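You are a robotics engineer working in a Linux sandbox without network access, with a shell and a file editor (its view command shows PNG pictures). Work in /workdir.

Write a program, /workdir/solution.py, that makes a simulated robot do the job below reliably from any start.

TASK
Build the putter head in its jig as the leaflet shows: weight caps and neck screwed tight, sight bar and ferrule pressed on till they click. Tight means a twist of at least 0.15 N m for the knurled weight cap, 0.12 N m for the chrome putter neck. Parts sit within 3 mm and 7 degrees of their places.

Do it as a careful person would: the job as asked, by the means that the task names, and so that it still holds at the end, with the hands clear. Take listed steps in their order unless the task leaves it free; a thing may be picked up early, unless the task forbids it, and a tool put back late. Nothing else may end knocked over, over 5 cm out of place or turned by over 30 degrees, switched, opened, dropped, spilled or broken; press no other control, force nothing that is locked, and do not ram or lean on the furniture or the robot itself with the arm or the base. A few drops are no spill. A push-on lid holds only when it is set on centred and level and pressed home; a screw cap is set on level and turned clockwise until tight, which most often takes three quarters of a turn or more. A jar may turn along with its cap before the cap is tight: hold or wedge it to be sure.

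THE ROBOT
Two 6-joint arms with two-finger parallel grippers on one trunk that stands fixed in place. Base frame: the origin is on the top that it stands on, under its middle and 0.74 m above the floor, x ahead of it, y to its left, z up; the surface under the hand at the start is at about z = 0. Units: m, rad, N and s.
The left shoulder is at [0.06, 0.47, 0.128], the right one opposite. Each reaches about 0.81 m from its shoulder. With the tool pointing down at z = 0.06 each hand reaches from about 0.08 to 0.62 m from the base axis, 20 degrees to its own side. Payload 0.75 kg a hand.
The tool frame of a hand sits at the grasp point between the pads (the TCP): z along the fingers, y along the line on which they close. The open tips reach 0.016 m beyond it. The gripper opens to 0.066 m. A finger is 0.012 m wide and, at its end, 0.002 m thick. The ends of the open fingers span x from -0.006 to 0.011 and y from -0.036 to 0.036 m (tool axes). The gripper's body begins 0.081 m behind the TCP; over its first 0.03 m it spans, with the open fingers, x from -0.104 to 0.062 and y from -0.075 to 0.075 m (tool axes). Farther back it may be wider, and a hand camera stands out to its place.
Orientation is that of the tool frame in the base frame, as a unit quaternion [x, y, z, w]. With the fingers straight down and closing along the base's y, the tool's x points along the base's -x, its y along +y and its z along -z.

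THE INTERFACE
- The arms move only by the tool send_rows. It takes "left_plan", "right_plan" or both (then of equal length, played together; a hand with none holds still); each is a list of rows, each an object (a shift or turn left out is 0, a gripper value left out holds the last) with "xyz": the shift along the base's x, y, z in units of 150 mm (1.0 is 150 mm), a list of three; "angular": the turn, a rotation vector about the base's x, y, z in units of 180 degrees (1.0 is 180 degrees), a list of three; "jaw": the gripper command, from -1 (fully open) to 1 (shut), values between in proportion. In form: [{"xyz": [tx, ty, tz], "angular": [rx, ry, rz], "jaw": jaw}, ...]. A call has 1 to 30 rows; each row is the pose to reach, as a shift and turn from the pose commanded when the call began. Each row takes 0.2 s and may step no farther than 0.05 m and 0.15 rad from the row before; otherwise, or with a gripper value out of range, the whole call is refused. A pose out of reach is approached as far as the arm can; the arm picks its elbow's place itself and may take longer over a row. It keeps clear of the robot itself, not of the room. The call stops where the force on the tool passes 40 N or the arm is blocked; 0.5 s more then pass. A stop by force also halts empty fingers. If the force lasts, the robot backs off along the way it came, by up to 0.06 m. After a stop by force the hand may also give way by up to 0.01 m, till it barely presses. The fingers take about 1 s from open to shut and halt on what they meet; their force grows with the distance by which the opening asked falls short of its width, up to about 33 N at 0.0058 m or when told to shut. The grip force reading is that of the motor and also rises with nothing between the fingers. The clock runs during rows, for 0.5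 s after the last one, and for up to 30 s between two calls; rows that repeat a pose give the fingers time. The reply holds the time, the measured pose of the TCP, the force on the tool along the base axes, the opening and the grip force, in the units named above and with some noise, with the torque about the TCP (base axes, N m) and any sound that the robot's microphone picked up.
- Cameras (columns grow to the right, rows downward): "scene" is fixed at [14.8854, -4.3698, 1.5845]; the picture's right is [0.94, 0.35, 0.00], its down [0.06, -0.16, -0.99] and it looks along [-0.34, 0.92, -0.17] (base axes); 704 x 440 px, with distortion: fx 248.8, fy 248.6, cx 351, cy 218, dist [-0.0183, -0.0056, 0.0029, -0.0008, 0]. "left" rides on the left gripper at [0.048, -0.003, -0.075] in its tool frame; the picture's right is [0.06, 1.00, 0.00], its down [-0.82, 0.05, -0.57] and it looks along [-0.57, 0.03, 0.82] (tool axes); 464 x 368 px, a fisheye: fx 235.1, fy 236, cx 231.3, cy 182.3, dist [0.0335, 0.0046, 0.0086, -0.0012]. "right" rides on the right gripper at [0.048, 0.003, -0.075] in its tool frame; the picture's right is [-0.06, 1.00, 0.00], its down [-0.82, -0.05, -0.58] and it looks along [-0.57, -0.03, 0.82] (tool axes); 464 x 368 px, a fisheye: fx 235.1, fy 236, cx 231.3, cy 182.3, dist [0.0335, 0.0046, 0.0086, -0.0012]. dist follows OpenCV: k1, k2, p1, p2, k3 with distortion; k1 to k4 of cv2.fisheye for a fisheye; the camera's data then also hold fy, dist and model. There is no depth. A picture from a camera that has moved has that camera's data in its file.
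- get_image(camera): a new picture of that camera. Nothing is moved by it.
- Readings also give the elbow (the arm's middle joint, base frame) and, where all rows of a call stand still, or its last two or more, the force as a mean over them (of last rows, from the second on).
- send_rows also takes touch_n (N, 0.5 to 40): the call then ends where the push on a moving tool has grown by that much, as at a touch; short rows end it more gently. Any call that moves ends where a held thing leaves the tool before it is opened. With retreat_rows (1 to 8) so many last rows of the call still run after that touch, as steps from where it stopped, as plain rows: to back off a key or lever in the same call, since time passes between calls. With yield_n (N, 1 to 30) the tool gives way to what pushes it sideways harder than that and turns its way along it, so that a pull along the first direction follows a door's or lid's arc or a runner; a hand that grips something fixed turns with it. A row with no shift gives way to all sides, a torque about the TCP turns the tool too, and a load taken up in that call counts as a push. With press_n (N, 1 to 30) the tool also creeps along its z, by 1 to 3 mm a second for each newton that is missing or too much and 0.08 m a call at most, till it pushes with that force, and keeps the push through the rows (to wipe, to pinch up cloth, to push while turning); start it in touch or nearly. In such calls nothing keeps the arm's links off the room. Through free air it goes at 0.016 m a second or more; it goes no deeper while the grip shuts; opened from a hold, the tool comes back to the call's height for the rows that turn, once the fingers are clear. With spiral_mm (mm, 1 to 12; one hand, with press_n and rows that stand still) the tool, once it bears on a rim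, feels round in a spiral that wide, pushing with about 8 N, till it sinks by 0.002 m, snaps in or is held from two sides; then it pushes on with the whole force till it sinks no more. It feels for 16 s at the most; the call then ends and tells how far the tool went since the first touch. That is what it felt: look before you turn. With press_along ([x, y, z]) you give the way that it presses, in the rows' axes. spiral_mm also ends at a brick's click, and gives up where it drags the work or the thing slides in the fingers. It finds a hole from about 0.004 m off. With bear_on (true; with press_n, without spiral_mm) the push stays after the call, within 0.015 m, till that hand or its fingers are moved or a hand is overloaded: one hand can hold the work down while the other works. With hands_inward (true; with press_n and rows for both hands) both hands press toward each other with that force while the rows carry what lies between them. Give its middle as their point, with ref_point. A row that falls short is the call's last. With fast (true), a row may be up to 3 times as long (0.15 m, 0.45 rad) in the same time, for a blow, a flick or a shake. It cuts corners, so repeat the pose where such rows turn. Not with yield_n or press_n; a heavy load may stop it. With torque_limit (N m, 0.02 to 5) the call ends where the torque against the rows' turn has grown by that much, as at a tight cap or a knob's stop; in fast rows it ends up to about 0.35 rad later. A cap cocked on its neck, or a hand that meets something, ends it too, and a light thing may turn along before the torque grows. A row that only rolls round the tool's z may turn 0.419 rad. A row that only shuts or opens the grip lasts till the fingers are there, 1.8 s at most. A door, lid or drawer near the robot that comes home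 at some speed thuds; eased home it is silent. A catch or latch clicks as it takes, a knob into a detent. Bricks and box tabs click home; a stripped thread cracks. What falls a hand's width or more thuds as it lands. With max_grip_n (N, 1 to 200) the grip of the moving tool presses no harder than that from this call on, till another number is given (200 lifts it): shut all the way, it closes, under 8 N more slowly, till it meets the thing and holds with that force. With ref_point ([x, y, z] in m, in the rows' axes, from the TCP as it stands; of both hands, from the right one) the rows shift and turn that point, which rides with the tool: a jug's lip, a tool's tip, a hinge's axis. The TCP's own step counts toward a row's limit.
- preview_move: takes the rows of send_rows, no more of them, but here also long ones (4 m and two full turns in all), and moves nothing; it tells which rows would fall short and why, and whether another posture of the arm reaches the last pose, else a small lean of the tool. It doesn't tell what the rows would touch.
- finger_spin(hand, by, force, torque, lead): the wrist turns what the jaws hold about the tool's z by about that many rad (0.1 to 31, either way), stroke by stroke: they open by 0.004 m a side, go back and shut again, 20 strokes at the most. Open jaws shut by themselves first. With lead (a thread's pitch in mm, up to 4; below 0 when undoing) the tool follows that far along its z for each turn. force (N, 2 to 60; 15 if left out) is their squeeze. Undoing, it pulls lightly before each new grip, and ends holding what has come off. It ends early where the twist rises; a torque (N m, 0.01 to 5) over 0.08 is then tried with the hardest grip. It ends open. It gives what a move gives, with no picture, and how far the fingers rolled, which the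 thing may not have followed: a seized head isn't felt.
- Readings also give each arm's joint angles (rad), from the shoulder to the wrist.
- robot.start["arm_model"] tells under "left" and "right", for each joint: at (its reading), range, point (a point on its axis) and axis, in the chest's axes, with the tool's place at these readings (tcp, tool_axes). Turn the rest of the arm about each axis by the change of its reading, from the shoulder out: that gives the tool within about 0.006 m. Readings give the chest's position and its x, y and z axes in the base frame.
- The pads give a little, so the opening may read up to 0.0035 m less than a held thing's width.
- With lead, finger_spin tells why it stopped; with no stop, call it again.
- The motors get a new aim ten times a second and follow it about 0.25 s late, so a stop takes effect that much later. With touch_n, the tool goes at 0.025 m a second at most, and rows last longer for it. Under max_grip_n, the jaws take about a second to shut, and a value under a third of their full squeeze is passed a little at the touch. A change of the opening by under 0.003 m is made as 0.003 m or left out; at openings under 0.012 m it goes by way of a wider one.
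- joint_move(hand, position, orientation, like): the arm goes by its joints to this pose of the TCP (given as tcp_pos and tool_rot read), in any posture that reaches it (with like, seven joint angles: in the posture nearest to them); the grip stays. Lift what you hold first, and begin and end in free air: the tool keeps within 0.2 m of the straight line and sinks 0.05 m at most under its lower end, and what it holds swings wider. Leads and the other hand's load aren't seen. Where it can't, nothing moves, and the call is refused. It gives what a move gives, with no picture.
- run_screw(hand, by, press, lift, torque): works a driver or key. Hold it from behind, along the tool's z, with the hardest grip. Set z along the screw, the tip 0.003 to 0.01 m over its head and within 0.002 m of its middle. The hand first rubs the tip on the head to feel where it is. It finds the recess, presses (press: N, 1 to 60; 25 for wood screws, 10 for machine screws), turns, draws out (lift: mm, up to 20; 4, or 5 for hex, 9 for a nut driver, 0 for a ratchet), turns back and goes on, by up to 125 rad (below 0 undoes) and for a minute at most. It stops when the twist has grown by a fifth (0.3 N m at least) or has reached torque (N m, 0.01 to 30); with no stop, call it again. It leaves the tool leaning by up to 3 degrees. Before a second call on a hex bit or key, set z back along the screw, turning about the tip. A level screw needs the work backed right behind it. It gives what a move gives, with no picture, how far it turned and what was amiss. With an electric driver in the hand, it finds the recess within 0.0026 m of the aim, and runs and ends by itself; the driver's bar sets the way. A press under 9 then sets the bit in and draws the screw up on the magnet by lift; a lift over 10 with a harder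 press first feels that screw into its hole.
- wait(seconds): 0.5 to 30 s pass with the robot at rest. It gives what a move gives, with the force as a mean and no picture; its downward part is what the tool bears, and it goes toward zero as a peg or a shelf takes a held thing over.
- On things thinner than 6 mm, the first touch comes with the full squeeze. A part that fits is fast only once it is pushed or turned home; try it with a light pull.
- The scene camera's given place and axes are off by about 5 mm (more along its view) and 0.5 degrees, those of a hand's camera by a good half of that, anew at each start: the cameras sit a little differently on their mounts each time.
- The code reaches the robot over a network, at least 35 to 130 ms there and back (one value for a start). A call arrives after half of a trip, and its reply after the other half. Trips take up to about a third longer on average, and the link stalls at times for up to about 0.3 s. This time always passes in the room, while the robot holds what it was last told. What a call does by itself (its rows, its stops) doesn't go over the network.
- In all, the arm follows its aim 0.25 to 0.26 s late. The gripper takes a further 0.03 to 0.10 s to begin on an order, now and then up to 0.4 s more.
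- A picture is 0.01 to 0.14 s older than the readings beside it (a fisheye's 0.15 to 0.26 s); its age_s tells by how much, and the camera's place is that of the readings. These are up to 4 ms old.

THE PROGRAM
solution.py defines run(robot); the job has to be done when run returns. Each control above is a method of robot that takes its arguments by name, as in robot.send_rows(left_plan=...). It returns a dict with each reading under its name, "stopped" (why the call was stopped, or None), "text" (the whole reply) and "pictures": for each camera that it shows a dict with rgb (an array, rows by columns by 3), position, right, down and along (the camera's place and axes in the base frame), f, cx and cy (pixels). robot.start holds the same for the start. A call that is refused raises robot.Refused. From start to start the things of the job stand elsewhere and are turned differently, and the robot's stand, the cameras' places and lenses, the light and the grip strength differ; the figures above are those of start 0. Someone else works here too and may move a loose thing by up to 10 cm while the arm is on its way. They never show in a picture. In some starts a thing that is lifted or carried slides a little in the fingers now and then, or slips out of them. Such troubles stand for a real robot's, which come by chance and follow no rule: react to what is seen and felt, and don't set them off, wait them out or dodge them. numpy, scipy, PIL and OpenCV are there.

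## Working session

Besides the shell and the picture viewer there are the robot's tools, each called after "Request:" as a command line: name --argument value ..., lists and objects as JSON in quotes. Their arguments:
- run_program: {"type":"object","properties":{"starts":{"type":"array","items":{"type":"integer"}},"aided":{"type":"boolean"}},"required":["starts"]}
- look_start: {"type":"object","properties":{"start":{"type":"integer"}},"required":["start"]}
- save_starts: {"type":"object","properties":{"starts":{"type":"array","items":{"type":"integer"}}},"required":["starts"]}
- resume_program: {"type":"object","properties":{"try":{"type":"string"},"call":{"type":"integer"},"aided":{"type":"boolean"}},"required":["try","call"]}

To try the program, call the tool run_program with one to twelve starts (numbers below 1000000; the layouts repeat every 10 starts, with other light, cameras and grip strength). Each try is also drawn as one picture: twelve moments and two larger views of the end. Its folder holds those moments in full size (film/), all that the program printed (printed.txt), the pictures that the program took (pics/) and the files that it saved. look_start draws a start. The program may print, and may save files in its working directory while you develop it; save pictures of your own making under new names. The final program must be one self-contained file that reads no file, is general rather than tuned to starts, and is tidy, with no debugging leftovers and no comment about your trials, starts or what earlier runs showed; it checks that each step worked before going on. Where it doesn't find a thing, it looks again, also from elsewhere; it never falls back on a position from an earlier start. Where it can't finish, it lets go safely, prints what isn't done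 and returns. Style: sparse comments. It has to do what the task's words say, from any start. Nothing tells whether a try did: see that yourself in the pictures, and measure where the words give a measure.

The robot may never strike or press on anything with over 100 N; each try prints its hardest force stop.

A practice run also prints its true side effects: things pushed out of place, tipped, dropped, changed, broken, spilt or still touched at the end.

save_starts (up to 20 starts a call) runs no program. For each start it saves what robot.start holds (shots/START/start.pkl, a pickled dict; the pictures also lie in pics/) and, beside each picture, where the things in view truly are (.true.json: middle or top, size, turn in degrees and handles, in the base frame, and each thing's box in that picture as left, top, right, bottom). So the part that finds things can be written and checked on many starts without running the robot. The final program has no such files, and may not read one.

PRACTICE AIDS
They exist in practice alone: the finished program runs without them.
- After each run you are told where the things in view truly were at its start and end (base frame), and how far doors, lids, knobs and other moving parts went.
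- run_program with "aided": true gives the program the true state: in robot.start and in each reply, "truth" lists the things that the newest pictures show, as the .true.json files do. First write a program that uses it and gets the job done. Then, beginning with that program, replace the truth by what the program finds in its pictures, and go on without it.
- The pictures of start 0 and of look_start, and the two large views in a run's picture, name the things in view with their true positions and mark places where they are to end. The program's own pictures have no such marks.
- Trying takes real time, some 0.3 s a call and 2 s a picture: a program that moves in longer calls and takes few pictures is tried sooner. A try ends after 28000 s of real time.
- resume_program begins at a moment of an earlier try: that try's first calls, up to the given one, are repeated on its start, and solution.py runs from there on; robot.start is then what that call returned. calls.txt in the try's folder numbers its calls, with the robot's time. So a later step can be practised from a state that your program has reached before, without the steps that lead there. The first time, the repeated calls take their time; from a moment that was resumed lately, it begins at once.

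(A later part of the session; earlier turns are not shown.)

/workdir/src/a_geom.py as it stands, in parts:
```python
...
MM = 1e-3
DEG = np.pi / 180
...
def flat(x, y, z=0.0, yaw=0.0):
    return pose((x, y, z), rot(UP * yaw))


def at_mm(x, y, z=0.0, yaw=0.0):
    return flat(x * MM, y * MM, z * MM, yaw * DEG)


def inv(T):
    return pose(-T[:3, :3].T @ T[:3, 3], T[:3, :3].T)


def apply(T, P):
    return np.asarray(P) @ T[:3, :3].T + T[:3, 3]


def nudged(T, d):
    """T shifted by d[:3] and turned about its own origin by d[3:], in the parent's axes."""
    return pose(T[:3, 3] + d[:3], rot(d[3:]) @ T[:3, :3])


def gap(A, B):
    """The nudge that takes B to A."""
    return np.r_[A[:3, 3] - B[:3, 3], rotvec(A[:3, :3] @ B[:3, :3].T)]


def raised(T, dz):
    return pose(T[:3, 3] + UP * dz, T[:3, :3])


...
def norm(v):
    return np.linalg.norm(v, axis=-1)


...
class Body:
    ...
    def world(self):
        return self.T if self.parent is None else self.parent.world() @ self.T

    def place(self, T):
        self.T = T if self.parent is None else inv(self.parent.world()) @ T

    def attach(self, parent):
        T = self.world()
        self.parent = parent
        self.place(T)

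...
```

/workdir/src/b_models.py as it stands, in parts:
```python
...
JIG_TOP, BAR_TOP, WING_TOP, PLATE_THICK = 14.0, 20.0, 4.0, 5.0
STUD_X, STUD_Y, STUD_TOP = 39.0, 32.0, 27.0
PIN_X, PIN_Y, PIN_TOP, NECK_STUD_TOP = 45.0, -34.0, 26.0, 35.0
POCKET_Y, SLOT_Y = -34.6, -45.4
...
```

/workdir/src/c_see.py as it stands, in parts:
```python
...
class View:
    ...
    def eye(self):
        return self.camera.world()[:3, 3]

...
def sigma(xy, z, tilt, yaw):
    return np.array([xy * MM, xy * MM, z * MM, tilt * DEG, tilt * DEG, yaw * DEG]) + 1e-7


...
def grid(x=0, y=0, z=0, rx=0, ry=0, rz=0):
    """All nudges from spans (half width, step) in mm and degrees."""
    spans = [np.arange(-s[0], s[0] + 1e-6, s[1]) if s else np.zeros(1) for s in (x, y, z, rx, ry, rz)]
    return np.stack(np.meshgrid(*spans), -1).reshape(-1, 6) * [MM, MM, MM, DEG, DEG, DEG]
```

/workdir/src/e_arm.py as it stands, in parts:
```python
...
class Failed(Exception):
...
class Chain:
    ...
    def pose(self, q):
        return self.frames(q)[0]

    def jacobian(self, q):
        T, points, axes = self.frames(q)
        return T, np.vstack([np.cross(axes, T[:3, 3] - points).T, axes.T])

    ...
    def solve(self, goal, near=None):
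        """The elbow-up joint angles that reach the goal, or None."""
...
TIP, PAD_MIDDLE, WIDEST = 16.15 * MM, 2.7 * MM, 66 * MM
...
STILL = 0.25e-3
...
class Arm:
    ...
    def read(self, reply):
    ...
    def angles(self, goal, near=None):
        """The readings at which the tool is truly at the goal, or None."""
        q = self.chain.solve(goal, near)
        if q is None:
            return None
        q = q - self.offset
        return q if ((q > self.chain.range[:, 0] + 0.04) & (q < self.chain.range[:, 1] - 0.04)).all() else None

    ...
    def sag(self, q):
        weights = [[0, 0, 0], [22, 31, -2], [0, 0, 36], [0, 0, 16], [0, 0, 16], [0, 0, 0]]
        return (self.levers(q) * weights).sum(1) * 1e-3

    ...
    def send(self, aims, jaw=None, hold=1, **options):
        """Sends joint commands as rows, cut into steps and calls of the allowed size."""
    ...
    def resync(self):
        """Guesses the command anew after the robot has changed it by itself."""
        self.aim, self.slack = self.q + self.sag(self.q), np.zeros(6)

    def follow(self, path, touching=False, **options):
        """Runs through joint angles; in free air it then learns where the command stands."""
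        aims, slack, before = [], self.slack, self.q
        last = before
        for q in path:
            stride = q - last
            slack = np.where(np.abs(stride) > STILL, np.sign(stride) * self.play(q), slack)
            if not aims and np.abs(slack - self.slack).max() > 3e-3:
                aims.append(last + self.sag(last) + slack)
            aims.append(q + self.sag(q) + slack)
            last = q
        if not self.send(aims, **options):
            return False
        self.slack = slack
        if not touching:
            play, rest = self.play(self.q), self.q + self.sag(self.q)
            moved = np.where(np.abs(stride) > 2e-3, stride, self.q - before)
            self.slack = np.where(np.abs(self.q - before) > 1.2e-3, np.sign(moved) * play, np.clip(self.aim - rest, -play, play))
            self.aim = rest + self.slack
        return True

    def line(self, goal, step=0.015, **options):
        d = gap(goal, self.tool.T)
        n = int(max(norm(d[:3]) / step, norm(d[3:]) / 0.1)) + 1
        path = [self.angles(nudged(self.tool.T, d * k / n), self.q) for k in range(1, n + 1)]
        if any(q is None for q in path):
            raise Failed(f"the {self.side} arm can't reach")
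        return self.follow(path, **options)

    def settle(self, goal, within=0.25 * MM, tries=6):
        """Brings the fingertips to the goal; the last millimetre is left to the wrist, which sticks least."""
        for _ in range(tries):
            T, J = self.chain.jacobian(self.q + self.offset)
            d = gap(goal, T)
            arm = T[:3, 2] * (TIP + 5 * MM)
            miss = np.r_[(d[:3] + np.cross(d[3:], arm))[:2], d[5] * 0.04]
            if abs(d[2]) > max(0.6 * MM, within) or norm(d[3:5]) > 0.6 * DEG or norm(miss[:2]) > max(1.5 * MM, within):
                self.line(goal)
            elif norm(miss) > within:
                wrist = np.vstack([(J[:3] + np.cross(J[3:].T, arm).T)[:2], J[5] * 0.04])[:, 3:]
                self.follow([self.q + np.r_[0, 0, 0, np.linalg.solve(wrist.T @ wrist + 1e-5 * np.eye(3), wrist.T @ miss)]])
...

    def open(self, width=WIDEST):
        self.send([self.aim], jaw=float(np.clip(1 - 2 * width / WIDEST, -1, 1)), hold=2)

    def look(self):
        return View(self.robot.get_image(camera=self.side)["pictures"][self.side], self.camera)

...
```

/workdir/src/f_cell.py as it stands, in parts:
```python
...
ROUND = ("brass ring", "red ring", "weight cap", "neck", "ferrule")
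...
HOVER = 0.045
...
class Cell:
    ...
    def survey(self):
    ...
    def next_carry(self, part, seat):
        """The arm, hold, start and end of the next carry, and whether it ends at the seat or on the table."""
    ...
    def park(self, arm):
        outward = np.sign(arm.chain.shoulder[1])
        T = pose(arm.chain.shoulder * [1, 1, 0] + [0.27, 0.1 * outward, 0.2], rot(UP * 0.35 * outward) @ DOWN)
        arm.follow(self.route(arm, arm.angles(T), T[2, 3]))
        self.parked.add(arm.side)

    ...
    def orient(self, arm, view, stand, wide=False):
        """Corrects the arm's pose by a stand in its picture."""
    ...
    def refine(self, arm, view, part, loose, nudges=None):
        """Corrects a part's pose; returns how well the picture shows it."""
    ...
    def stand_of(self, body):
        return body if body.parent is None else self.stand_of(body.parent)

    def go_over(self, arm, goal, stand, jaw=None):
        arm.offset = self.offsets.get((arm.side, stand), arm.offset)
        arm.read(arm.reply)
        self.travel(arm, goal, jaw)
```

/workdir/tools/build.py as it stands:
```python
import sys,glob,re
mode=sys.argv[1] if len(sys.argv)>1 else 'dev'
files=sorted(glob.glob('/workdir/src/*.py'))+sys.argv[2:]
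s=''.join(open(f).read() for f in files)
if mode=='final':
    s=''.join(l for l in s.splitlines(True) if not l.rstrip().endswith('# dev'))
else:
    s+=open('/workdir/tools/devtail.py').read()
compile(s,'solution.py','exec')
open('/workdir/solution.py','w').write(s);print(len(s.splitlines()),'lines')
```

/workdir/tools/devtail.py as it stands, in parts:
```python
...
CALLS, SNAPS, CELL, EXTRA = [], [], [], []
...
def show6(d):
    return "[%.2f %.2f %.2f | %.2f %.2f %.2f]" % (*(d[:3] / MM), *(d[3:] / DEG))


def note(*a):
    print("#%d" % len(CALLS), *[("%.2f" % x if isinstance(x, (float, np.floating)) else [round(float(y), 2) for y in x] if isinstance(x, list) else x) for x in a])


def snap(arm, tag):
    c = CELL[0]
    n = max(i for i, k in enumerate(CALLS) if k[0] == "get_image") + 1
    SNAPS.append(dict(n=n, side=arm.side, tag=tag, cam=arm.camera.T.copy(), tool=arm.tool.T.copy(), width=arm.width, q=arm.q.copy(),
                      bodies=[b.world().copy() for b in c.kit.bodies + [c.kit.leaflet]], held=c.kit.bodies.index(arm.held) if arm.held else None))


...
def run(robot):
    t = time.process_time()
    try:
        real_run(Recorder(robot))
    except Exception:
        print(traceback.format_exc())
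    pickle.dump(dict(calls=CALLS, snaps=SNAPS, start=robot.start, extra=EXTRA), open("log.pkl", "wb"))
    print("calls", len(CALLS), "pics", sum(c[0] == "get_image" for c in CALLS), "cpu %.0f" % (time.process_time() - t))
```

```bash
cd /workdir && head -c 9000 runs/008_start6/printed.txt; ls shots/6/pics; python3 -c "
import json;d=json.load(open('shots/6/pics/000_scene.true.json'));print(json.dumps(d)[:3500])"
```

```text
#0 survey jig 0.74 (279.9 -131.1 -0.0 y-90.1 t0.0)
#0 survey frame 0.60 (167.7 24.4 -0.0 y-75.3 t0.0)
#0 survey peg board 0.77 (308.9 -360.7 -0.0 y-84.1 t0.0)
#0 survey plate rest 0.86 (212.8 190.4 -0.0 y-80.8 t0.0)
#0 route right 0 57.90 82.90
#1 route left 0 57.90 82.90
#2 plan frame right lean 0 cost 0.90 True (158.7 22.1 23.1 y14.7 t0.0) (275.6 -131.1 37.1 y-0.1 t0.0)
#2 route right 0 4.00 17.28
#4 orient right frame 0.63 [-0.74 -2.36 -1.58 | 0.90 0.46 -1.37]
#5  err [-0.45 -0.83 -2.04 | -0.15 0.06 0.40]
#6 orient right frame 0.60 [0.04 -0.39 -0.21 | -0.03 0.12 -0.12]
#9  err [-0.04 0.31 0.37 | 0.05 0.11 -0.10]
#9  settled [-0.04 0.31 0.37 | 0.05 0.11 -0.10]
#10 shut 13.50 32.00 [-0.90 -0.01 -0.37 | -0.11 0.33 -0.17] [-1.  -1.9  4. ]
#11 orient right frame 0.64 [0.56 -0.17 -0.49 | 0.01 0.38 0.12]
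#11 refine frame [0.66] 249.66 [-0.02 0.00 -0.03 | 0.00 -0.08 -0.03]
#11  in hand vs plan [-0.67 0.07 -1.01 | 0.09 -0.79 -0.07]
#13 lifted 13.50 [-0.8 -0.6 -6.3]
#13 route right 0.03 4.00 14.89
#15 orient right jig 0.76 [0.45 2.78 5.22 | -0.02 -0.31 0.04]
#15 refine frame [0.7, 0.7, 0.69] 266.64 [-0.00 -0.05 -0.14 | -0.06 -0.09 0.02]
#16  err [0.16 -0.07 2.00 | 0.02 -0.08 0.02] 13.50
#17 orient right jig 0.70 [0.10 -0.33 -0.57 | 0.07 0.07 -0.02]
#17 refine frame [0.65] 268.84 [-0.06 0.01 0.08 | 0.09 -0.11 0.08]
#18  err [-1.16 0.33 -0.21 | -0.04 0.44 -0.06] 13.50
#24  settled [0.28 0.10 -0.16 | -0.03 -0.23 -0.28]
#25 orient right jig 0.67 [-0.15 -0.26 -0.40 | -0.08 0.05 0.01]
#25 refine frame [0.64] 282.65 [-0.01 -0.02 0.02 | 0.02 0.01 0.03]
#25  err [0.06 -0.11 -0.62 | -0.14 -0.17 -0.30] 13.50
#31  settled [0.70 -0.30 0.49 | -0.22 0.20 -0.15]
#32 lowered [-0.48 -0.37 2.77 | -0.06 0.02 -0.08] [0.9 0.8 8.7] [-0.17  0.14  0.09]
#33 orient right jig 0.76 [-0.00 0.07 0.08 | 0.04 -0.05 -0.01]
#33 refine frame [0.7] 281.78 [0.00 -0.04 0.15 | 0.02 -0.13 -0.07]
#33 REPORT held frame [0.36 -0.47 1.71 | 0.16 -0.04 -0.02] [0.9 0.8 8.7]
#37 orient right jig 0.68 [0.25 0.58 -0.07 | -0.08 0.09 -0.11]
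#37 refine frame [0.73] 291.95 [0.41 -0.29 1.42 | -0.21 -0.08 -0.04]
#37 REPORT free frame [0.41 -0.29 1.42 | -0.21 -0.08 -0.04] [-0.8 -1.8 -3.2]
#37 plan damper right lean 0 cost 1.55 True (365.1 -296.9 32.1 y95.9 t0.0) (250.1 -128.7 52.7 y89.9 t0.2)
#37 route right 0.03 4.00 15.55
#39 orient right peg board 0.62 [-0.37 2.52 0.26 | 0.22 0.35 0.22]
#39 refine damper [0.0, 0.0, 0.0] 65.00 [0.00 -0.00 -0.00 | 0.00 0.00 0.00]
#40  err [-0.58 -0.74 -5.44 | -0.52 1.01 0.15]
#41 orient right peg board 0.56 [0.27 -0.18 -0.13 | 0.00 -0.04 -0.03]
#41 refine damper [0.0, 0.0, 0.0] 75.95 [-0.00 -0.00 -0.00 | 0.00 -0.00 0.00]
#44  err [-0.04 0.54 -0.02 | 0.14 -0.18 -0.24]
#50  settled [1.75 0.79 0.66 | 0.01 -0.11 0.00]
#51 shut 0.00 24.40 [2.38 0.46 0.77 | -0.09 -0.30 0.03] [-2.6 -2.1  0. ]
#52 orient right peg board 0.50 [0.01 0.06 -0.13 | -0.11 0.04 0.04]
#52 refine damper [0.0] 47.23 [0.00 -0.00 0.00 | -0.00 0.00 0.00]
#52  in hand vs plan [0.18 2.54 0.65 | -0.24 -0.22 0.07]
#54 lifted 0.00 [ 0.  -0.2 -3.6]
#54 route right 0.10 4.00 13.63
#56 orient right jig 0.73 [0.67 -0.77 0.54 | -0.09 0.50 0.03]
#56 refine damper [0.0, 0.01, 0.01] 45.00 [0.00 0.00 -0.00 | 0.00 0.00 0.00]
#57  err [-0.15 -1.02 -0.02 | -0.04 0.15 -0.34] 0.00
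#58 orient right jig 0.71 [0.04 0.02 -0.10 | 0.02 0.03 0.00]
#58 refine damper [0.0] 48.00 [-0.00 0.00 -0.00 | 0.00 0.00 0.00]
#59  err [0.30 0.07 -0.48 | -0.22 -0.22 0.17] 0.00
#65  settled [-0.49 -0.93 -2.50 | -0.12 0.01 0.08]
#66 orient right jig 0.61 [0.01 -0.15 -0.21 | -0.03 -0.01 0.05]
#66 refine damper [0.0] 38.00 [0.00 0.00 -0.00 | 0.00 0.00 0.00]
#66  err [-0.48 -1.03 -2.72 | -0.15 -0.00 0.13] 0.00
#68  settled [0.04 0.09 -0.41 | 0.29 -0.22 -0.20]
#69 lowered [-0.30 -0.43 -0.12 | -0.09 0.09 0.12] [0.  0.9 2.7] [-0.06  0.05 -0.04]
#70 orient right jig 0.65 [0.00 -0.14 -0.02 | 0.11 -0.10 -0.02]
#70 refine damper [0.0] 36.00 [-0.00 0.00 -0.00 | 0.00 0.00 0.00]
#70 REPORT held damper [0.57 -0.32 6.86 | 0.00 0.02 0.10] [0.  0.9 2.7]
#74 orient right jig 0.63 [-0.15 0.13 0.17 | 0.01 -0.03 -0.05]
#74 refine damper [0.0] 57.00 [0.00 0.00 0.00 | -0.00 0.00 0.00]
#74 REPORT free damper [-0.00 -0.00 -0.00 | 0.00 0.00 -0.00] [-1.9 -0.1  0.1]
#74 plan face insert left lean 20 cost 4.20 True (138.3 181.5 40.8 y-80.8 t20.0) (239.4 -128.4 54.4 y-90.1 t20.1)
#74 route right 0.03 6.34 31.34
#75 route left 0 12.00 37.00
#77 orient left plate rest 0.72 [-3.35 -9.72 1.04 | -1.67 -1.74 -0.11]
#77 refine face insert [0.31, 0.31, 0.32] 85.00 [-0.21 -0.76 -0.00 | 0.00 0.00 1.18]
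#78  err [-0.61 -0.15 -1.69 | 0.32 0.31 -0.11]
#79 orient left plate rest 0.69 [-0.04 -0.77 0.18 | 0.03 0.23 -0.08]
#79 refine face insert [0.34, 0.34, 0.27] 90.00 [-0.24 0.01 -0.00 | 0.00 0.00 -0.15]
#82  err [-0.40 -0.08 -0.46 | 0.18 0.08 0.12]
#88  settled [-1.64 0.50 0.13 | 0.12 -0.17 -0.46]
#89 shut 2.90 31.80 [-2.82 0.41 -0.20 | 0.02 0.03 -0.87] [ 1.  -4.5 -0.3]
#90 orient left plate rest 0.63 [3.07 0.49 -0.81 | 0.20 -0.32 -0.14]
#90 refine face insert [0.48] 81.00 [0.71 -0.09 0.58 | -0.17 0.26 0.14]
#90  in hand vs plan [-0.52 -0.60 -0.05 | -0.22 0.09 -0.92]
#92 lifted 2.90 [ 0.7  1.8 -5. ]
#92 route left 0 2.46 16.93
#94 orient left jig 0.62 [1.18 4.88 7.67 | 0.24 0.78 -0.38]
#94 refine face insert [0.54, 0.56, 0.53] 99.00 [0.23 0.18 0.00 | 0.29 0.11 1.00]
#95  err [2.78 1.68 -1.09 | 0.27 0.21 0.02] 2.90
#96 orient left jig 0.62 [0.33 -0.45 0.83 | -0.12 0.11 0.05]
#96 refine face insert [0.62] 123.00 [-0.09 0.19 0.28 | -0.16 0.16 0.10]
#97  err [1.21 -0.90 1.92 | -0.24 -0.23 0.26] 2.90
#103  settled [0.27 0.72 -0.32 | -0.07 -0.14 -0.05]
#104 orient left jig 0.61 [-0.52 0.51 -0.64 | -0.11 -0.13 -0.15]
#104 refine face insert [0.74] 125.00 [-0.19 0.14 0.53 | -0.20 0.17 -0.10]
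#104  err [-0.29 0.81 -1.38 | -0.01 -0.41 -0.03] 2.90
#107  settled [0.19 0.09 -0.24 | -0.05 -0.05 0.08]
#108 lowered [0.36 0.29 0.96 | -0.18 -0.29 -0.11] [-0.5 -0.3  3.4] [0.12 0.03 0.05]
#109 orient left jig 0.55 [-0.50 -0.42 -0.65 | 0.22 -0.24 -0.02]
#109 refine face insert [0.78] 74.00 [1.05 0.01 0.93 | 0.04 0.03 -0.04]
#109 REPORT held face insert [-0.55 0.16 3.06 | 0.49 0.07 -0.10] [-0.5 -0.3  3.4]
#113 orient left jig 0.70 [-0.12 0.20 -0.13 | -0.08 -0.18 0.12]
#113 refine face insert [0.95] 76.00 [1.02 -0.02 -0.27 | 0.01 0.01 -0.06]
#113 REPORT free face insert [1.02 -0.02 -0.27 | 0.01 0.01 -0.06] [ 0.3  0.7 -2.8]
#113 plan brass ring right lean 0 cost 1.04 True (250.8 -335.1 26.6 y35.9 t0.0) (319.0 -169.3 39.0 y29.9 t0.2)
#113 route left 0 7.95 32.95
#115 route right 0.06 0.51 25.29
#117 orient right peg board 0.76 [-0.87 1.25 0.91 | 0.19 -0.07 -0.02]
#117 refine brass ring [0.67, 0.67, 0.67] 63.27 [0.00 0.10 -0.00 | -0.00 0.00 0.00]
#118  err [-1.42 -0.55 -0.92 | -0.08 0.04 0.18]
#119 orient right peg board 0.70 [0.25 -0.37 -0.22 | 0.07 0.01 -0.00]
#119 refine brass ring [0.66, 0.66, 0.66] 73.77 [-0.07 0.03 -0.00 | -0.00 -0.00 0.00]
#122  err [0.27 -0.29 0.60 | 0.06 -0.18 -0.15]
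#128  settled [1.32 1.02 0.40 | -0.10 0.05 0.35]
#129 shut 23.10 32.20 [1.48 1.21 0.51 | -0.07 0.03 0.52] [-2.9 -2.3  0. ]
#130 orient right peg board 0.64 [0.09 -0.82 -0.68 | 0.45 0.03 0.08]
#130 refine brass ring [0.49] 68.35 [-0.74 -0.48 0.16 | -0.03 0.50 0.00]
#130  in hand vs plan [0.81 0.06 -0.03 | 0.30 0.68 0.60]
#132 lifted 23.10 [-0.3  0.4 -5.2]
#132 route right 0 4.00 7.35
#133 REPLY send_rows stopped in row 7 (right hand): the held thing left the tool; the commanded pose is now the measured one | stopped in row 7 (right hand): the held thing left the tool; the commanded pose is now the measured one
Traceback (most recent call last):
  File "solution.py", line 1338, in run
    real_run(Recorder(robot))
    ~~~~~~~~^^^^^^^^^^^^^^^^^
  File "solution.py", line 1275, in run
    carry(self, ring, kit.frame, at_mm(s * STUD_X, STUD_Y, z), STUD_TOP - z, 1)
    ~~~~~^^^^^^^^^^^^^^^^^^^^^^^^^^^^^^^^^^^^^^^^^^^^^^^^^^^^^^^^^^^^^^^^^^^^^^
  File "solution.py", line 1237, in carry
    align(self, arm, part, end, entry * MM if seats else 0.002, self.kit.jig)
    ~~~~~^^^^^^^^^^^^^^^^^^^^^^^^^^^^^^^^^^^^^^^^^^^^^^^^^^^^^^^^^^^^^^^^^^^^
  File "solution.py", line 1193, in align
    self.go_over(arm, raised(seat, entry + 0.025) @ inv(part.T), mark)
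    ~~~~~~~~~~~~^^^^^^^^^^^^^^^^^^^^^^^^^^^^^^^^^^^^^^^^^^^^^^^^^^^^^^
  File "solution.py", line 1152, in go_over
    self.travel(arm, goal, jaw)
    ~~~~~~~~~~~^^^^^^^^^^^^^^^^
  File "solution.py", line 1113, in travel
    raise Failed(f"the {arm.side} arm didn't get through")
<run_path>.Failed: the right arm didn't get through

calls 133 pics 27 cpu 11
000_left.json
000_left.png
000_left.true.json
000_right.json
000_right.png
000_right.true.json
000_scene.json
000_scene.png
000_scene.true.json
{"time_s": 0.0, "things": [{"name": "black putter frame", "centre": [0.166, 0.026, 0.018], "size": [0.112, 0.1, 0.035], "yaw": -75.0, "tilt": 0, "foot_top_z": [0.0, 0.035], "box": [252, 200, 316, 261]}, {"name": "orange face insert", "centre": [0.138, 0.183, 0.02], "size": [0.066, 0.004, 0.023], "yaw": -81.0, "tilt": 0, "foot_top_z": [0.008, 0.031], "box": [196, 254, 230, 274]}, {"name": "blue damper block", "centre": [0.367, -0.302, 0.015], "size": [0.04, 0.01, 0.014], "yaw": -84.0, "tilt": 0, "foot_top_z": [0.008, 0.022], "box": [372, 107, 387, 119]}, {"name": "brass weight ring", "centre": [0.244, -0.28, 0.012], "size": [0.026, 0.026, 0.008], "yaw": -84.0, "tilt": 0, "foot_top_z": [0.008, 0.016], "box": [386, 148, 398, 158]}, {"name": "red weight ring", "centre": [0.256, -0.399, 0.012], "size": [0.026, 0.026, 0.008], "yaw": -84.0, "tilt": 0, "foot_top_z": [0.008, 0.016], "box": [427, 129, 438, 140]}, {"name": "brass weight ring", "centre": [0.25, -0.339, 0.012], "size": [0.026, 0.026, 0.008], "yaw": -84.0, "tilt": 0, "foot_top_z": [0.008, 0.016], "box": [407, 139, 418, 149]}, {"name": "red weight ring", "centre": [0.262, -0.459, 0.012], "size": [0.026, 0.026, 0.008], "yaw": -84.0, "tilt": 0, "foot_top_z": [0.008, 0.016], "box": [447, 120, 458, 130]}, {"name": "white crown plate",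 "centre": [0.222, 0.197, 0.02], "size": [0.112, 0.088, 0.008], "yaw": -81.0, "tilt": 0, "foot_top_z": [0.016, 0.025], "box": [178, 214, 231, 262]}, {"name": "knurled weight cap", "centre": [0.304, -0.274, 0.014], "size": [0.024, 0.024, 0.012], "yaw": -84.0, "tilt": 0, "foot_top_z": [0.008, 0.02], "box": [374, 130, 385, 140]}, {"name": "knurled weight cap", "centre": [0.31, -0.333, 0.014], "size": [0.024, 0.024, 0.012], "yaw": -84.0, "tilt": 0, "foot_top_z": [0.008, 0.02], "box": [395, 121, 405, 131]}, {"name": "red sight bar", "centre": [0.378, -0.407, 0.013], "size": [0.01, 0.054, 0.01], "yaw": 6.0, "tilt": 0, "foot_top_z": [0.008, 0.018], "box": [404, 92, 423, 104]}, {"name": "chrome putter neck", "centre": [0.316, -0.393, 0.039], "size": [0.016, 0.018, 0.062], "yaw": -84.0, "tilt": 0, "foot_top_z": [0.008, 0.07], "box": [416, 100, 426, 121]}, {"name": "black ferrule", "centre": [0.322, -0.453, 0.016], "size": [0.014, 0.014, 0.015], "yaw": -84.0, "tilt": 0, "foot_top_z": [0.008, 0.023], "box": [435, 104, 442, 111]}, {"name": "wooden peg board", "centre": [0.31, -0.363, 0.008], "size": [0.23, 0.175, 0.015], "yaw": -84.0, "tilt": 0, "foot_top_z": [0.0, 0.015], "box": [354, 85, 467, 170]}, {"name": "leaflet", "centre": [0.549, -0.235, 0.133], "size": [0.42, 0.193, 0.265], "yaw": -95.0, "tilt": 0, "foot_top_z": [0.0, 0.265], "box": [214, -16, 413, 121]}, {"name": "wooden plate rest", "centre": [0.212, 0.195, 0.008], "size": [0.1, 0.19, 0.016], "yaw": -81.0, "tilt": 0, "foot_top_z": [0.0, 0.016], "box": [166, 194, 243, 287]}]}
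```

View /workdir/runs/008_start6/film.png

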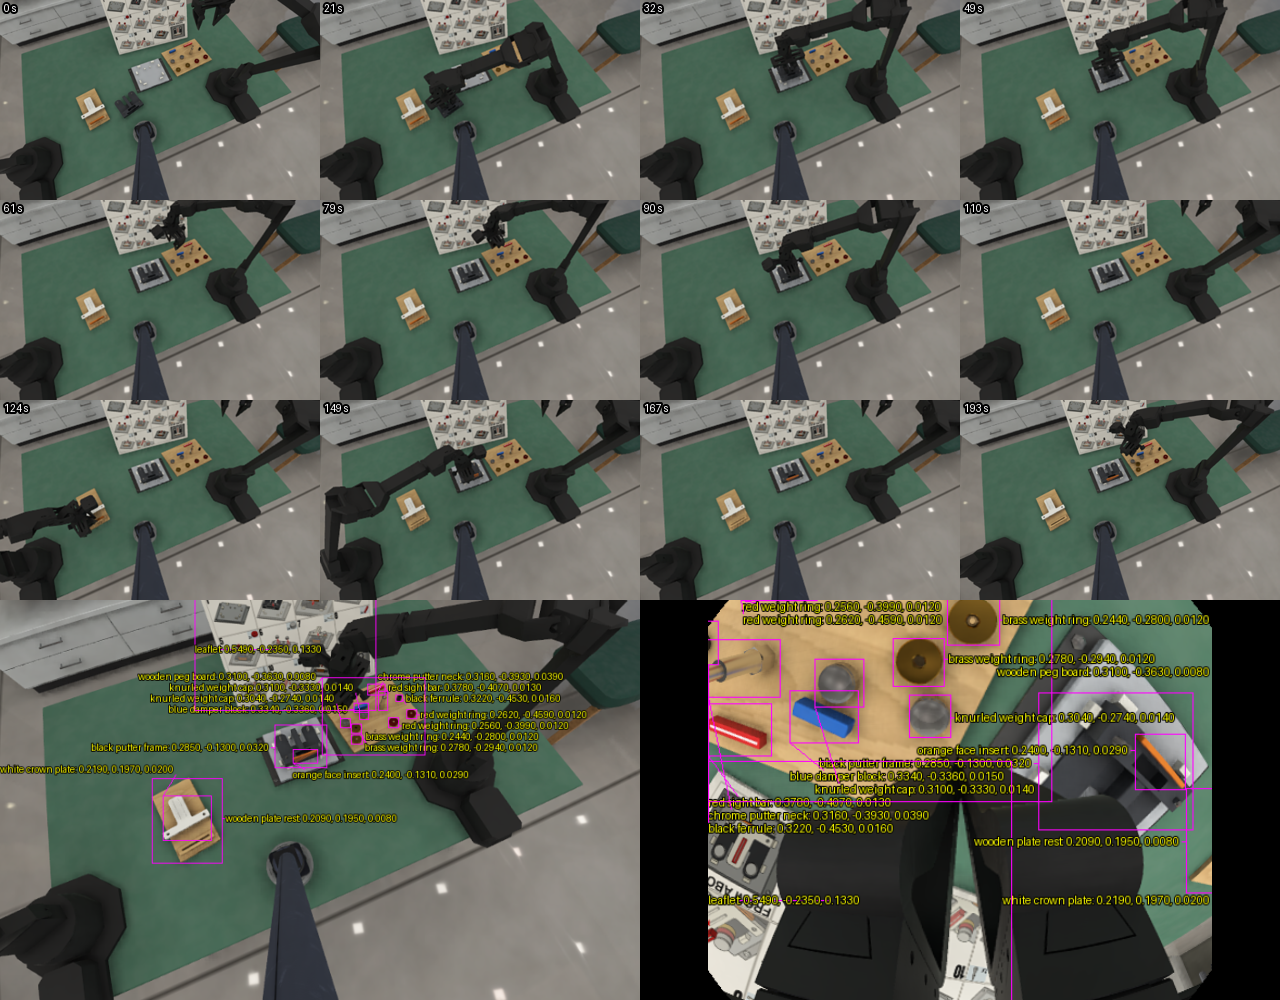

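```bash
cd /workdir && python3 - <<'E'
s=open('src/e_arm.py').read()
a=s.index('    def follow(self');b=s.index('    def open(self')
new='''    def follow(self, path, touching=False, **options):
        """Runs through joint angles; in free air it then learns where the command stands."""
        aims, before = [], self.q
        last = before
        for q in path:
            stride = q - last
            slack = np.sign(stride) * self.play(q) * (np.abs(stride) > STILL)
            if not aims and np.abs(slack - self.slack).max() > 3e-3:
                aims.append(last + self.sag(last) + 0.8 * slack)
            aims.append(q + self.sag(q) + slack)
            last = q
        if not self.send(aims, **options):
            return False
        self.slack = slack
        if not touching:
            play, lead = self.play(self.q), self.aim - self.q - self.sag(self.q)
            moved = np.where(np.abs(stride) > 2e-3, stride, self.q - before)
            expected = np.where(np.abs(self.q - before) > 1.5e-3, np.sign(moved) * play, np.clip(lead, -play, play))
            self.aim = self.aim + min(0.9, 0.35 + 4 * np.abs(self.q - before).max()) * (expected - lead)
        return True

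    def line(self, goal, step=0.015, **options):
        d = gap(goal, self.tool.T)
        n = int(max(norm(d[:3]) / step, norm(d[3:]) / 0.1)) + 1
        path = [self.angles(nudged(self.tool.T, d * k / n), self.q) for k in range(1, n + 1)]
        if any(q is None for q in path):
            raise Failed(f"the {self.side} arm can't reach")
        return self.follow(path, **options)

    def dipped(self, point, z):
        """The joint angles at which the shoulder alone has brought a point of the tool to a height."""
        T, J = self.chain.jacobian(self.q + self.offset)
        rate = J[2, 1] + np.cross(J[3:, 1], T[:3, :3] @ point)[2]
        return self.q + np.eye(6)[1] * (z - apply(T, point)[2]) / rate

    def steer(self, goal, point, within, above=0.0, span=0.0, tries=16):
        """Moves single joints till a dip from `above` would bring the point to where the goal has it."""
        want = apply(goal, point)
        for k in range(tries):  # dev
            if True:  # dev
                high = apply(self.tool.T, point)[2] - want[2] - above
                T, J = self.chain.jacobian(self.dipped(point, want[2]) + self.offset)
                lever, turn = T[:3, :3] @ point, gap(goal, T)[3:]
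                miss = np.r_[(want - apply(T, point))[:2], turn[2] * span]
                if norm(miss[:2]) > 3 * MM or norm(turn[:2]) > 1.2 * DEG:
                    self.line(raised(goal, above))
                elif abs(high) > 1.2 * MM:
                    self.follow([self.dipped(point, want[2] + above)])
                elif norm(miss) > within * (1 + k / tries):
                    wrist = np.vstack([(J[:3] + np.cross(J[3:].T, lever).T)[:2], J[5] * span])[:, 3:]
                    step = np.linalg.solve(wrist.T @ wrist + 1e-5 * np.eye(3), wrist.T @ miss)
                    effect = np.abs(step) * norm(wrist.T)
                    self.follow([self.q + np.r_[0, 0, 0, step * (effect >= min(0.6 * within, effect.max()))]])
                else:
                    break
        note(" steer", k, miss / MM, high / MM, turn / DEG)  # dev

'''
s=s[:a]+new+s[b:]
open('src/e_arm.py','w').write(s)
E
cat > tools/x3.py <<'E'


class Lost(Failed):
    pass


def fingers_loose():
    return np.array([1.0 * MM, 0.4 * MM, 1.0 * MM, 0.7 * DEG, 1.5 * DEG, 0.7 * DEG])


TIPS = np.array([PAD_MIDDLE, 0, TIP])


def pick(self, arm, part, hold, start):
    part.place(start)
    stand = self.stand_of(part)
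    mark = stand if stand in self.kit.stands else self.kit.jig
    self.go_over(arm, raised(start @ hold.T, HOVER), mark, -1)
    for k, height in enumerate((0.02, 0.0)):
        view = arm.look()
        self.orient(arm, view, mark, wide=k == 0)
        if part is not mark:
            if self.refine(arm, view, part, sigma(2, 0, 0, 0 if part.name in ROUND else 3), grid(x=(8, 1), y=(8, 1))) < 0.15:
                snap(arm, "gone " + part.name)
                raise Lost("gone")
        snap(arm, "pick " + part.name)
        goal = raised(part.world() @ hold.T, height)
        if k:
            arm.open(min(WIDEST, hold.width + 12 * MM))
        arm.line(goal, 0.008)
    arm.steer(goal, TIPS, 0.6 * MM)
    arm.send([arm.aim], jaw=1.0, hold=2)
    note("shut", arm.width / MM, arm.reply[arm.side + "_gripper_force"], show6(gap(arm.tool.T, goal)), arm.force)
    view = arm.look()
    self.orient(arm, view, mark)
    part.attach(arm.tool)
    arm.held = part
    self.refine(arm, view, part, fingers_loose())
    note(" in hand vs plan", show6(gap(part.T, inv(hold.T))))
    snap(arm, "shut " + part.name)
    arm.line(raised(arm.tool.T, 0.015), 0.005)
    arm.line(raised(arm.tool.T, HOVER - 0.012))
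    note("lifted", arm.width / MM, arm.force)


def local(part, seat):
    d = gap(part.world(), seat)
    return show6(np.r_[d[:3] @ seat[:3, :3], d[3:] @ seat[:3, :3]])


def sight(self, arm, part, mark, first=False):
    view = arm.look()
    self.orient(arm, view, mark, wide=first)
    self.refine(arm, view, part, fingers_loose(), grid(x=(5, 1), z=(5, 1), ry=(8, 4)) if first else None)
    snap(arm, "over " + part.name)


def align(self, arm, part, seat, entry, mark, probes):
    self.go_over(arm, raised(seat, entry + 0.025) @ inv(part.T), mark)
    span = 0.0 if part.name in ROUND else 0.03
    for k, height in enumerate((0.008, 0.003)):
        sight(self, arm, part, mark, k == 0)
        arm.line(raised(seat, entry + height) @ inv(part.T), 0.008)
    ref = self.kit.jig.T[:3, :3]
    for k, (x, y) in enumerate(probes + [(0, 0)]):
        if k % 4 == 0 or k == len(probes):
            sight(self, arm, part, mark)
        goal = nudged(raised(seat, entry), np.r_[ref @ [x * MM, y * MM, 0], 0, 0, 0]) @ inv(part.T)
        point = part.T[:3, 3]
        arm.steer(goal, point, 0.3 * MM, 0.003, span)
        aimed = apply(arm.chain.pose(arm.dipped(point, seat[2, 3] + entry) + arm.offset), point)
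        arm.follow([arm.dipped(point, seat[2, 3] + entry - d * MM) for d in (-1, 2, 5)], touching=True)
        now = part.world()[:3, 3]
        top = raised(seat, entry)[:3, 3]
        note("PROBE", part.name, (aimed - top) @ ref / MM, "->", (now - top) @ ref / MM, arm.force)
        if k < len(probes):
            arm.line(raised(arm.tool.T, top[2] + 0.0035 - now[2]), 0.004)


def report(self, arm, part, seat, mark, tag):
    view = arm.look()
    self.orient(arm, view, mark)
    self.refine(arm, view, part, fingers_loose() if arm.held else sigma(2, 2, 2, 0 if part.name in ROUND else 2))
    snap(arm, tag + " " + part.name)
    note("REPORT", tag, part.name, local(part, seat), arm.force)


def lower(self, arm, part, seat, depth):
    goal = raised(seat, depth) @ inv(part.T)
    arm.line(goal, 0.003, touching=True)
    note("lowered", show6(gap(arm.tool.T, goal)), arm.force, arm.torque)


def release(self, arm, part, hold, parent):
    arm.open(hold.width + 6 * MM)
    part.attach(parent)
    arm.held = None
    arm.line(raised(arm.tool.T, 0.03), 0.008)
    arm.open()


def carry(self, part, parent, place, entry, depth, after=None, probes=()):
    try:
        while True:
            seat = parent.world() @ place
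            arm, hold, start, end, seats = self.next_carry(part, raised(seat, max(0, depth) * MM))
            end = raised(end, -max(0, depth) * MM * seats)
            pick(self, arm, part, hold, start)
            align(self, arm, part, end, entry * MM if seats else 0.002, self.kit.jig, list(probes) if seats else [])
            lower(self, arm, part, end, depth * MM if seats else -0.001)
            report(self, arm, part, end, self.kit.jig, "held")
            if after and seats:
                after(arm, part, end)
            release(self, arm, part, hold, parent if seats else None)
            part.place(end)
            report(self, arm, part, end, self.kit.jig, "free")
            if seats:
                return
    except Failed as e:
        note("FAILED", part.name, e)
        arm.held = None
        part.parent, part.T = None, flat(5, 5)
        arm.open()


def spin(torque):
    def go(arm, part, end):
        for k in range(2):
            r = arm.robot.finger_spin(hand=arm.side, by=14, force=15, torque=torque, lead=1.0)
            before = arm.tool.T
            T = part.world()
            arm.read(r)
            arm.resync()
            part.place(T)
            note("spin", show6(gap(arm.tool.T, before)), arm.width / MM, arm.torque)
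    return go


def press(arm, part, end):
    for n in (10, 20, 28):
        arm.send([arm.aim], hold=8, press_n=n)
        note("press", n, local(part, end), arm.force, arm.width / MM)
    arm.resync()


STAR = [(0, 0), (1, 0), (-1, 0), (0, 1), (0, -1), (2, 0), (-2, 0), (0, 2), (0, -2), (3, 0), (0, -3)]


def run(robot):
    self = Cell(robot)
    self.survey()
    kit = self.kit
    for arm in self.arms:
        self.park(arm)
    carry(self, kit.frame, kit.jig, at_mm(0, 5, JIG_TOP), 10, -1)
    carry(self, kit.damper, kit.frame, at_mm(0, POCKET_Y, 6), 14, 7, None, STAR)
    carry(self, kit.insert, kit.frame, at_mm(0, SLOT_Y, 2), 18, 4, None, STAR)
    for rings, z in ((kit.brass, WING_TOP), (kit.red, WING_TOP + 8)):
        for ring, s in zip(rings, (1, -1)):
            carry(self, ring, kit.frame, at_mm(s * STUD_X, STUD_Y, z), STUD_TOP - z, 1, None, STAR if ring is kit.brass[1] else ())
    for cap, s in zip(kit.caps, (1, -1)):
        carry(self, cap, kit.frame, at_mm(s * STUD_X, STUD_Y, 20), STUD_TOP - 20, 0, spin(0.2), STAR if s < 0 else ())
    carry(self, kit.plate, kit.frame, at_mm(0, PIN_Y, 20), 15, -1)
    carry(self, kit.bar, kit.frame, at_mm(0, 11, 25), 4, -1, press)
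    carry(self, kit.neck, kit.frame, at_mm(PIN_X, PIN_Y, 25), 10, 0, spin(0.17))
    carry(self, kit.ferrule, kit.frame, at_mm(PIN_X, PIN_Y, 67), 20, -1, press)
    for arm in self.arms:
        self.park(arm)
E
sed -i 's/^    print("calls"/    print("calls"/' tools/devtail.py
python3 - <<'E'
s=open('/workdir/tools/devtail.py').read()
s=s.replace('''def note(*a):
    print("#%d" % len(CALLS), *[''','''LOG = open("notes.txt", "w")


def note(*a):
    print("#%d" % len(CALLS), *[''').replace('''else x) for x in a])''','''else x) for x in a], file=LOG, flush=True)''')
s=s.replace("        print(traceback.format_exc())","        note(traceback.format_exc())\n        print(traceback.format_exc()[-400:])")
open('/workdir/tools/devtail.py','w').write(s)
E
python3 tools/build.py dev tools/x3.py
```

```text
1400 lines
```

Request:
run_program --starts '[3,4]'

```text
start 3: the program ran to its end; ended at 1304 s after 883 calls; force stops 2, the hardest at 41 N; side effects: none; picture: runs/010_start3/film.png
truly, at the start (base frame, m): black putter frame middle [0.318, 0.06, 0.018], turned -94.0 degrees; orange face insert middle [0.104, 0.215, 0.02], turned -87.0 degrees; blue damper block middle [0.376, -0.306, 0.015], turned -90.0 degrees; brass weight ring middle [0.256, -0.271, 0.012], turned -90.0 degrees; red weight ring middle [0.257, -0.391, 0.012], turned -90.0 degrees; brass weight ring middle [0.257, -0.331, 0.012], turned -90.0 degrees; red weight ring middle [0.257, -0.451, 0.012], turned -90.0 degrees; white crown plate middle [0.189, 0.22, 0.02], turned -87.0 degrees; knurled weight cap middle [0.316, -0.271, 0.014], turned -90.0 degrees; knurled weight cap middle [0.317, -0.331, 0.014], turned -90.0 degrees; red sight bar middle [0.377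, -0.411, 0.013], turned 0.0 degrees; chrome putter neck middle [0.317, -0.391, 0.039], turned -90.0 degrees; black ferrule middle [0.317, -0.451, 0.016], turned -90.0 degrees; wooden peg board middle [0.314, -0.361, 0.008], turned -90.0 degrees; leaflet middle [0.55, -0.131, 0.133], turned -96.0 degrees; wooden plate rest middle [0.179, 0.22, 0.008], turned -87.0 degrees
truly, at the end (base frame, m): black putter frame middle [0.285, -0.13, 0.032], turned -90.0 degrees; orange face insert middle [0.239, -0.129, 0.029], turned -90.0 degrees; blue damper block middle [0.251, -0.13, 0.033], turned -90.0 degrees; brass weight ring middle [0.318, -0.091, 0.022], turned -91.0 degrees; red weight ring middle [0.318, -0.091, 0.03], turned -97.0 degrees; red weight ring middle [0.317, -0.169, 0.03], turned -30.0 degrees; white crown plate middle [0.305, -0.137, 0.042], turned -123.0 degrees; knurled weight cap middle [0.366, -0.207, 0.011], turned -69.0 degrees; knurled weight cap middle [0.365, -0.129, 0.011], turned -91.0 degrees; red sight bar middle [0.29, -0.151, 0.024], turned 102.0 degrees; chrome putter neck middle [0.283, -0.239, 0.018], turned -19.0 degrees; black ferrule middle [0.154, -0.197, 0.006], turned 71.0 degrees; wooden peg board middle [0.314, -0.361, 0.008], turned -90.0 degrees; wooden plate rest middle [0.178, 0.22, 0.008], turned -87.0 degrees
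calls 883 pics 122 cpu 42

start 4: the program ran to its end; ended at 1266 s after 873 calls; force stops 1, the hardest at 41 N; side effects: none; picture: runs/010_start4/film.png
truly, at the start (base frame, m): black putter frame middle [0.303, 0.06, 0.018], turned -89.0 degrees; orange face insert middle [0.122, 0.216, 0.02], turned -89.0 degrees; blue damper block middle [0.309, -0.32, 0.015], turned -88.0 degrees; brass weight ring middle [0.188, -0.289, 0.012], turned -88.0 degrees; red weight ring middle [0.192, -0.409, 0.012], turned -88.0 degrees; brass weight ring middle [0.19, -0.349, 0.012], turned -88.0 degrees; red weight ring middle [0.194, -0.469, 0.012], turned -88.0 degrees; white crown plate middle [0.207, 0.217, 0.02], turned -89.0 degrees; knurled weight cap middle [0.248, -0.287, 0.014], turned -88.0 degrees; knurled weight cap middle [0.25, -0.347, 0.014], turned -88.0 degrees; red sight bar middle [0.313, -0.425, 0.013], turned 2.0 degrees; chrome putter neck middle [0.252, -0.407, 0.039], turned -88.0 degrees; black ferrule middle [0.254, -0.467, 0.016], turned -88.0 degrees; leaflet middle [0.543, -0.048, 0.133], turned -86.0 degrees; wooden peg board middle [0.248, -0.377, 0.008], turned -88.0 degrees; wooden plate rest middle [0.197, 0.217, 0.008], turned -89.0 degrees
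truly, at the end (base frame, m): black putter frame middle [0.296, 0.056, 0.018], turned -90.0 degrees; orange face insert middle [0.229, -0.133, 0.016], turned -90.0 degrees; blue damper block middle [0.276, -0.352, 0.015], turned -90.0 degrees; red weight ring middle [0.316, -0.09, 0.026], turned -57.0 degrees; brass weight ring middle [0.32, -0.173, 0.018], turned -122.0 degrees; red weight ring middle [0.195, -0.467, 0.012], turned -89.0 degrees; white crown plate middle [0.287, -0.119, 0.031], turned -84.0 degrees; knurled weight cap middle [0.325, -0.158, 0.026], turned -28.0 degrees; knurled weight cap middle [0.245, -0.075, 0.026], turned 58.0 degrees; red sight bar middle [0.297, -0.12, 0.039], turned -84.0 degrees; chrome putter neck middle [0.251, -0.22, 0.018], turned -162.0 degrees; black ferrule middle [0.255, -0.168, 0.03], turned -31.0 degrees; wooden peg board middle [0.25, -0.376, 0.008], turned -89.0 degrees; wooden plate rest middle [0.197, 0.217, 0.008], turned -89.0 degrees
calls 873 pics 113 cpu 41
```

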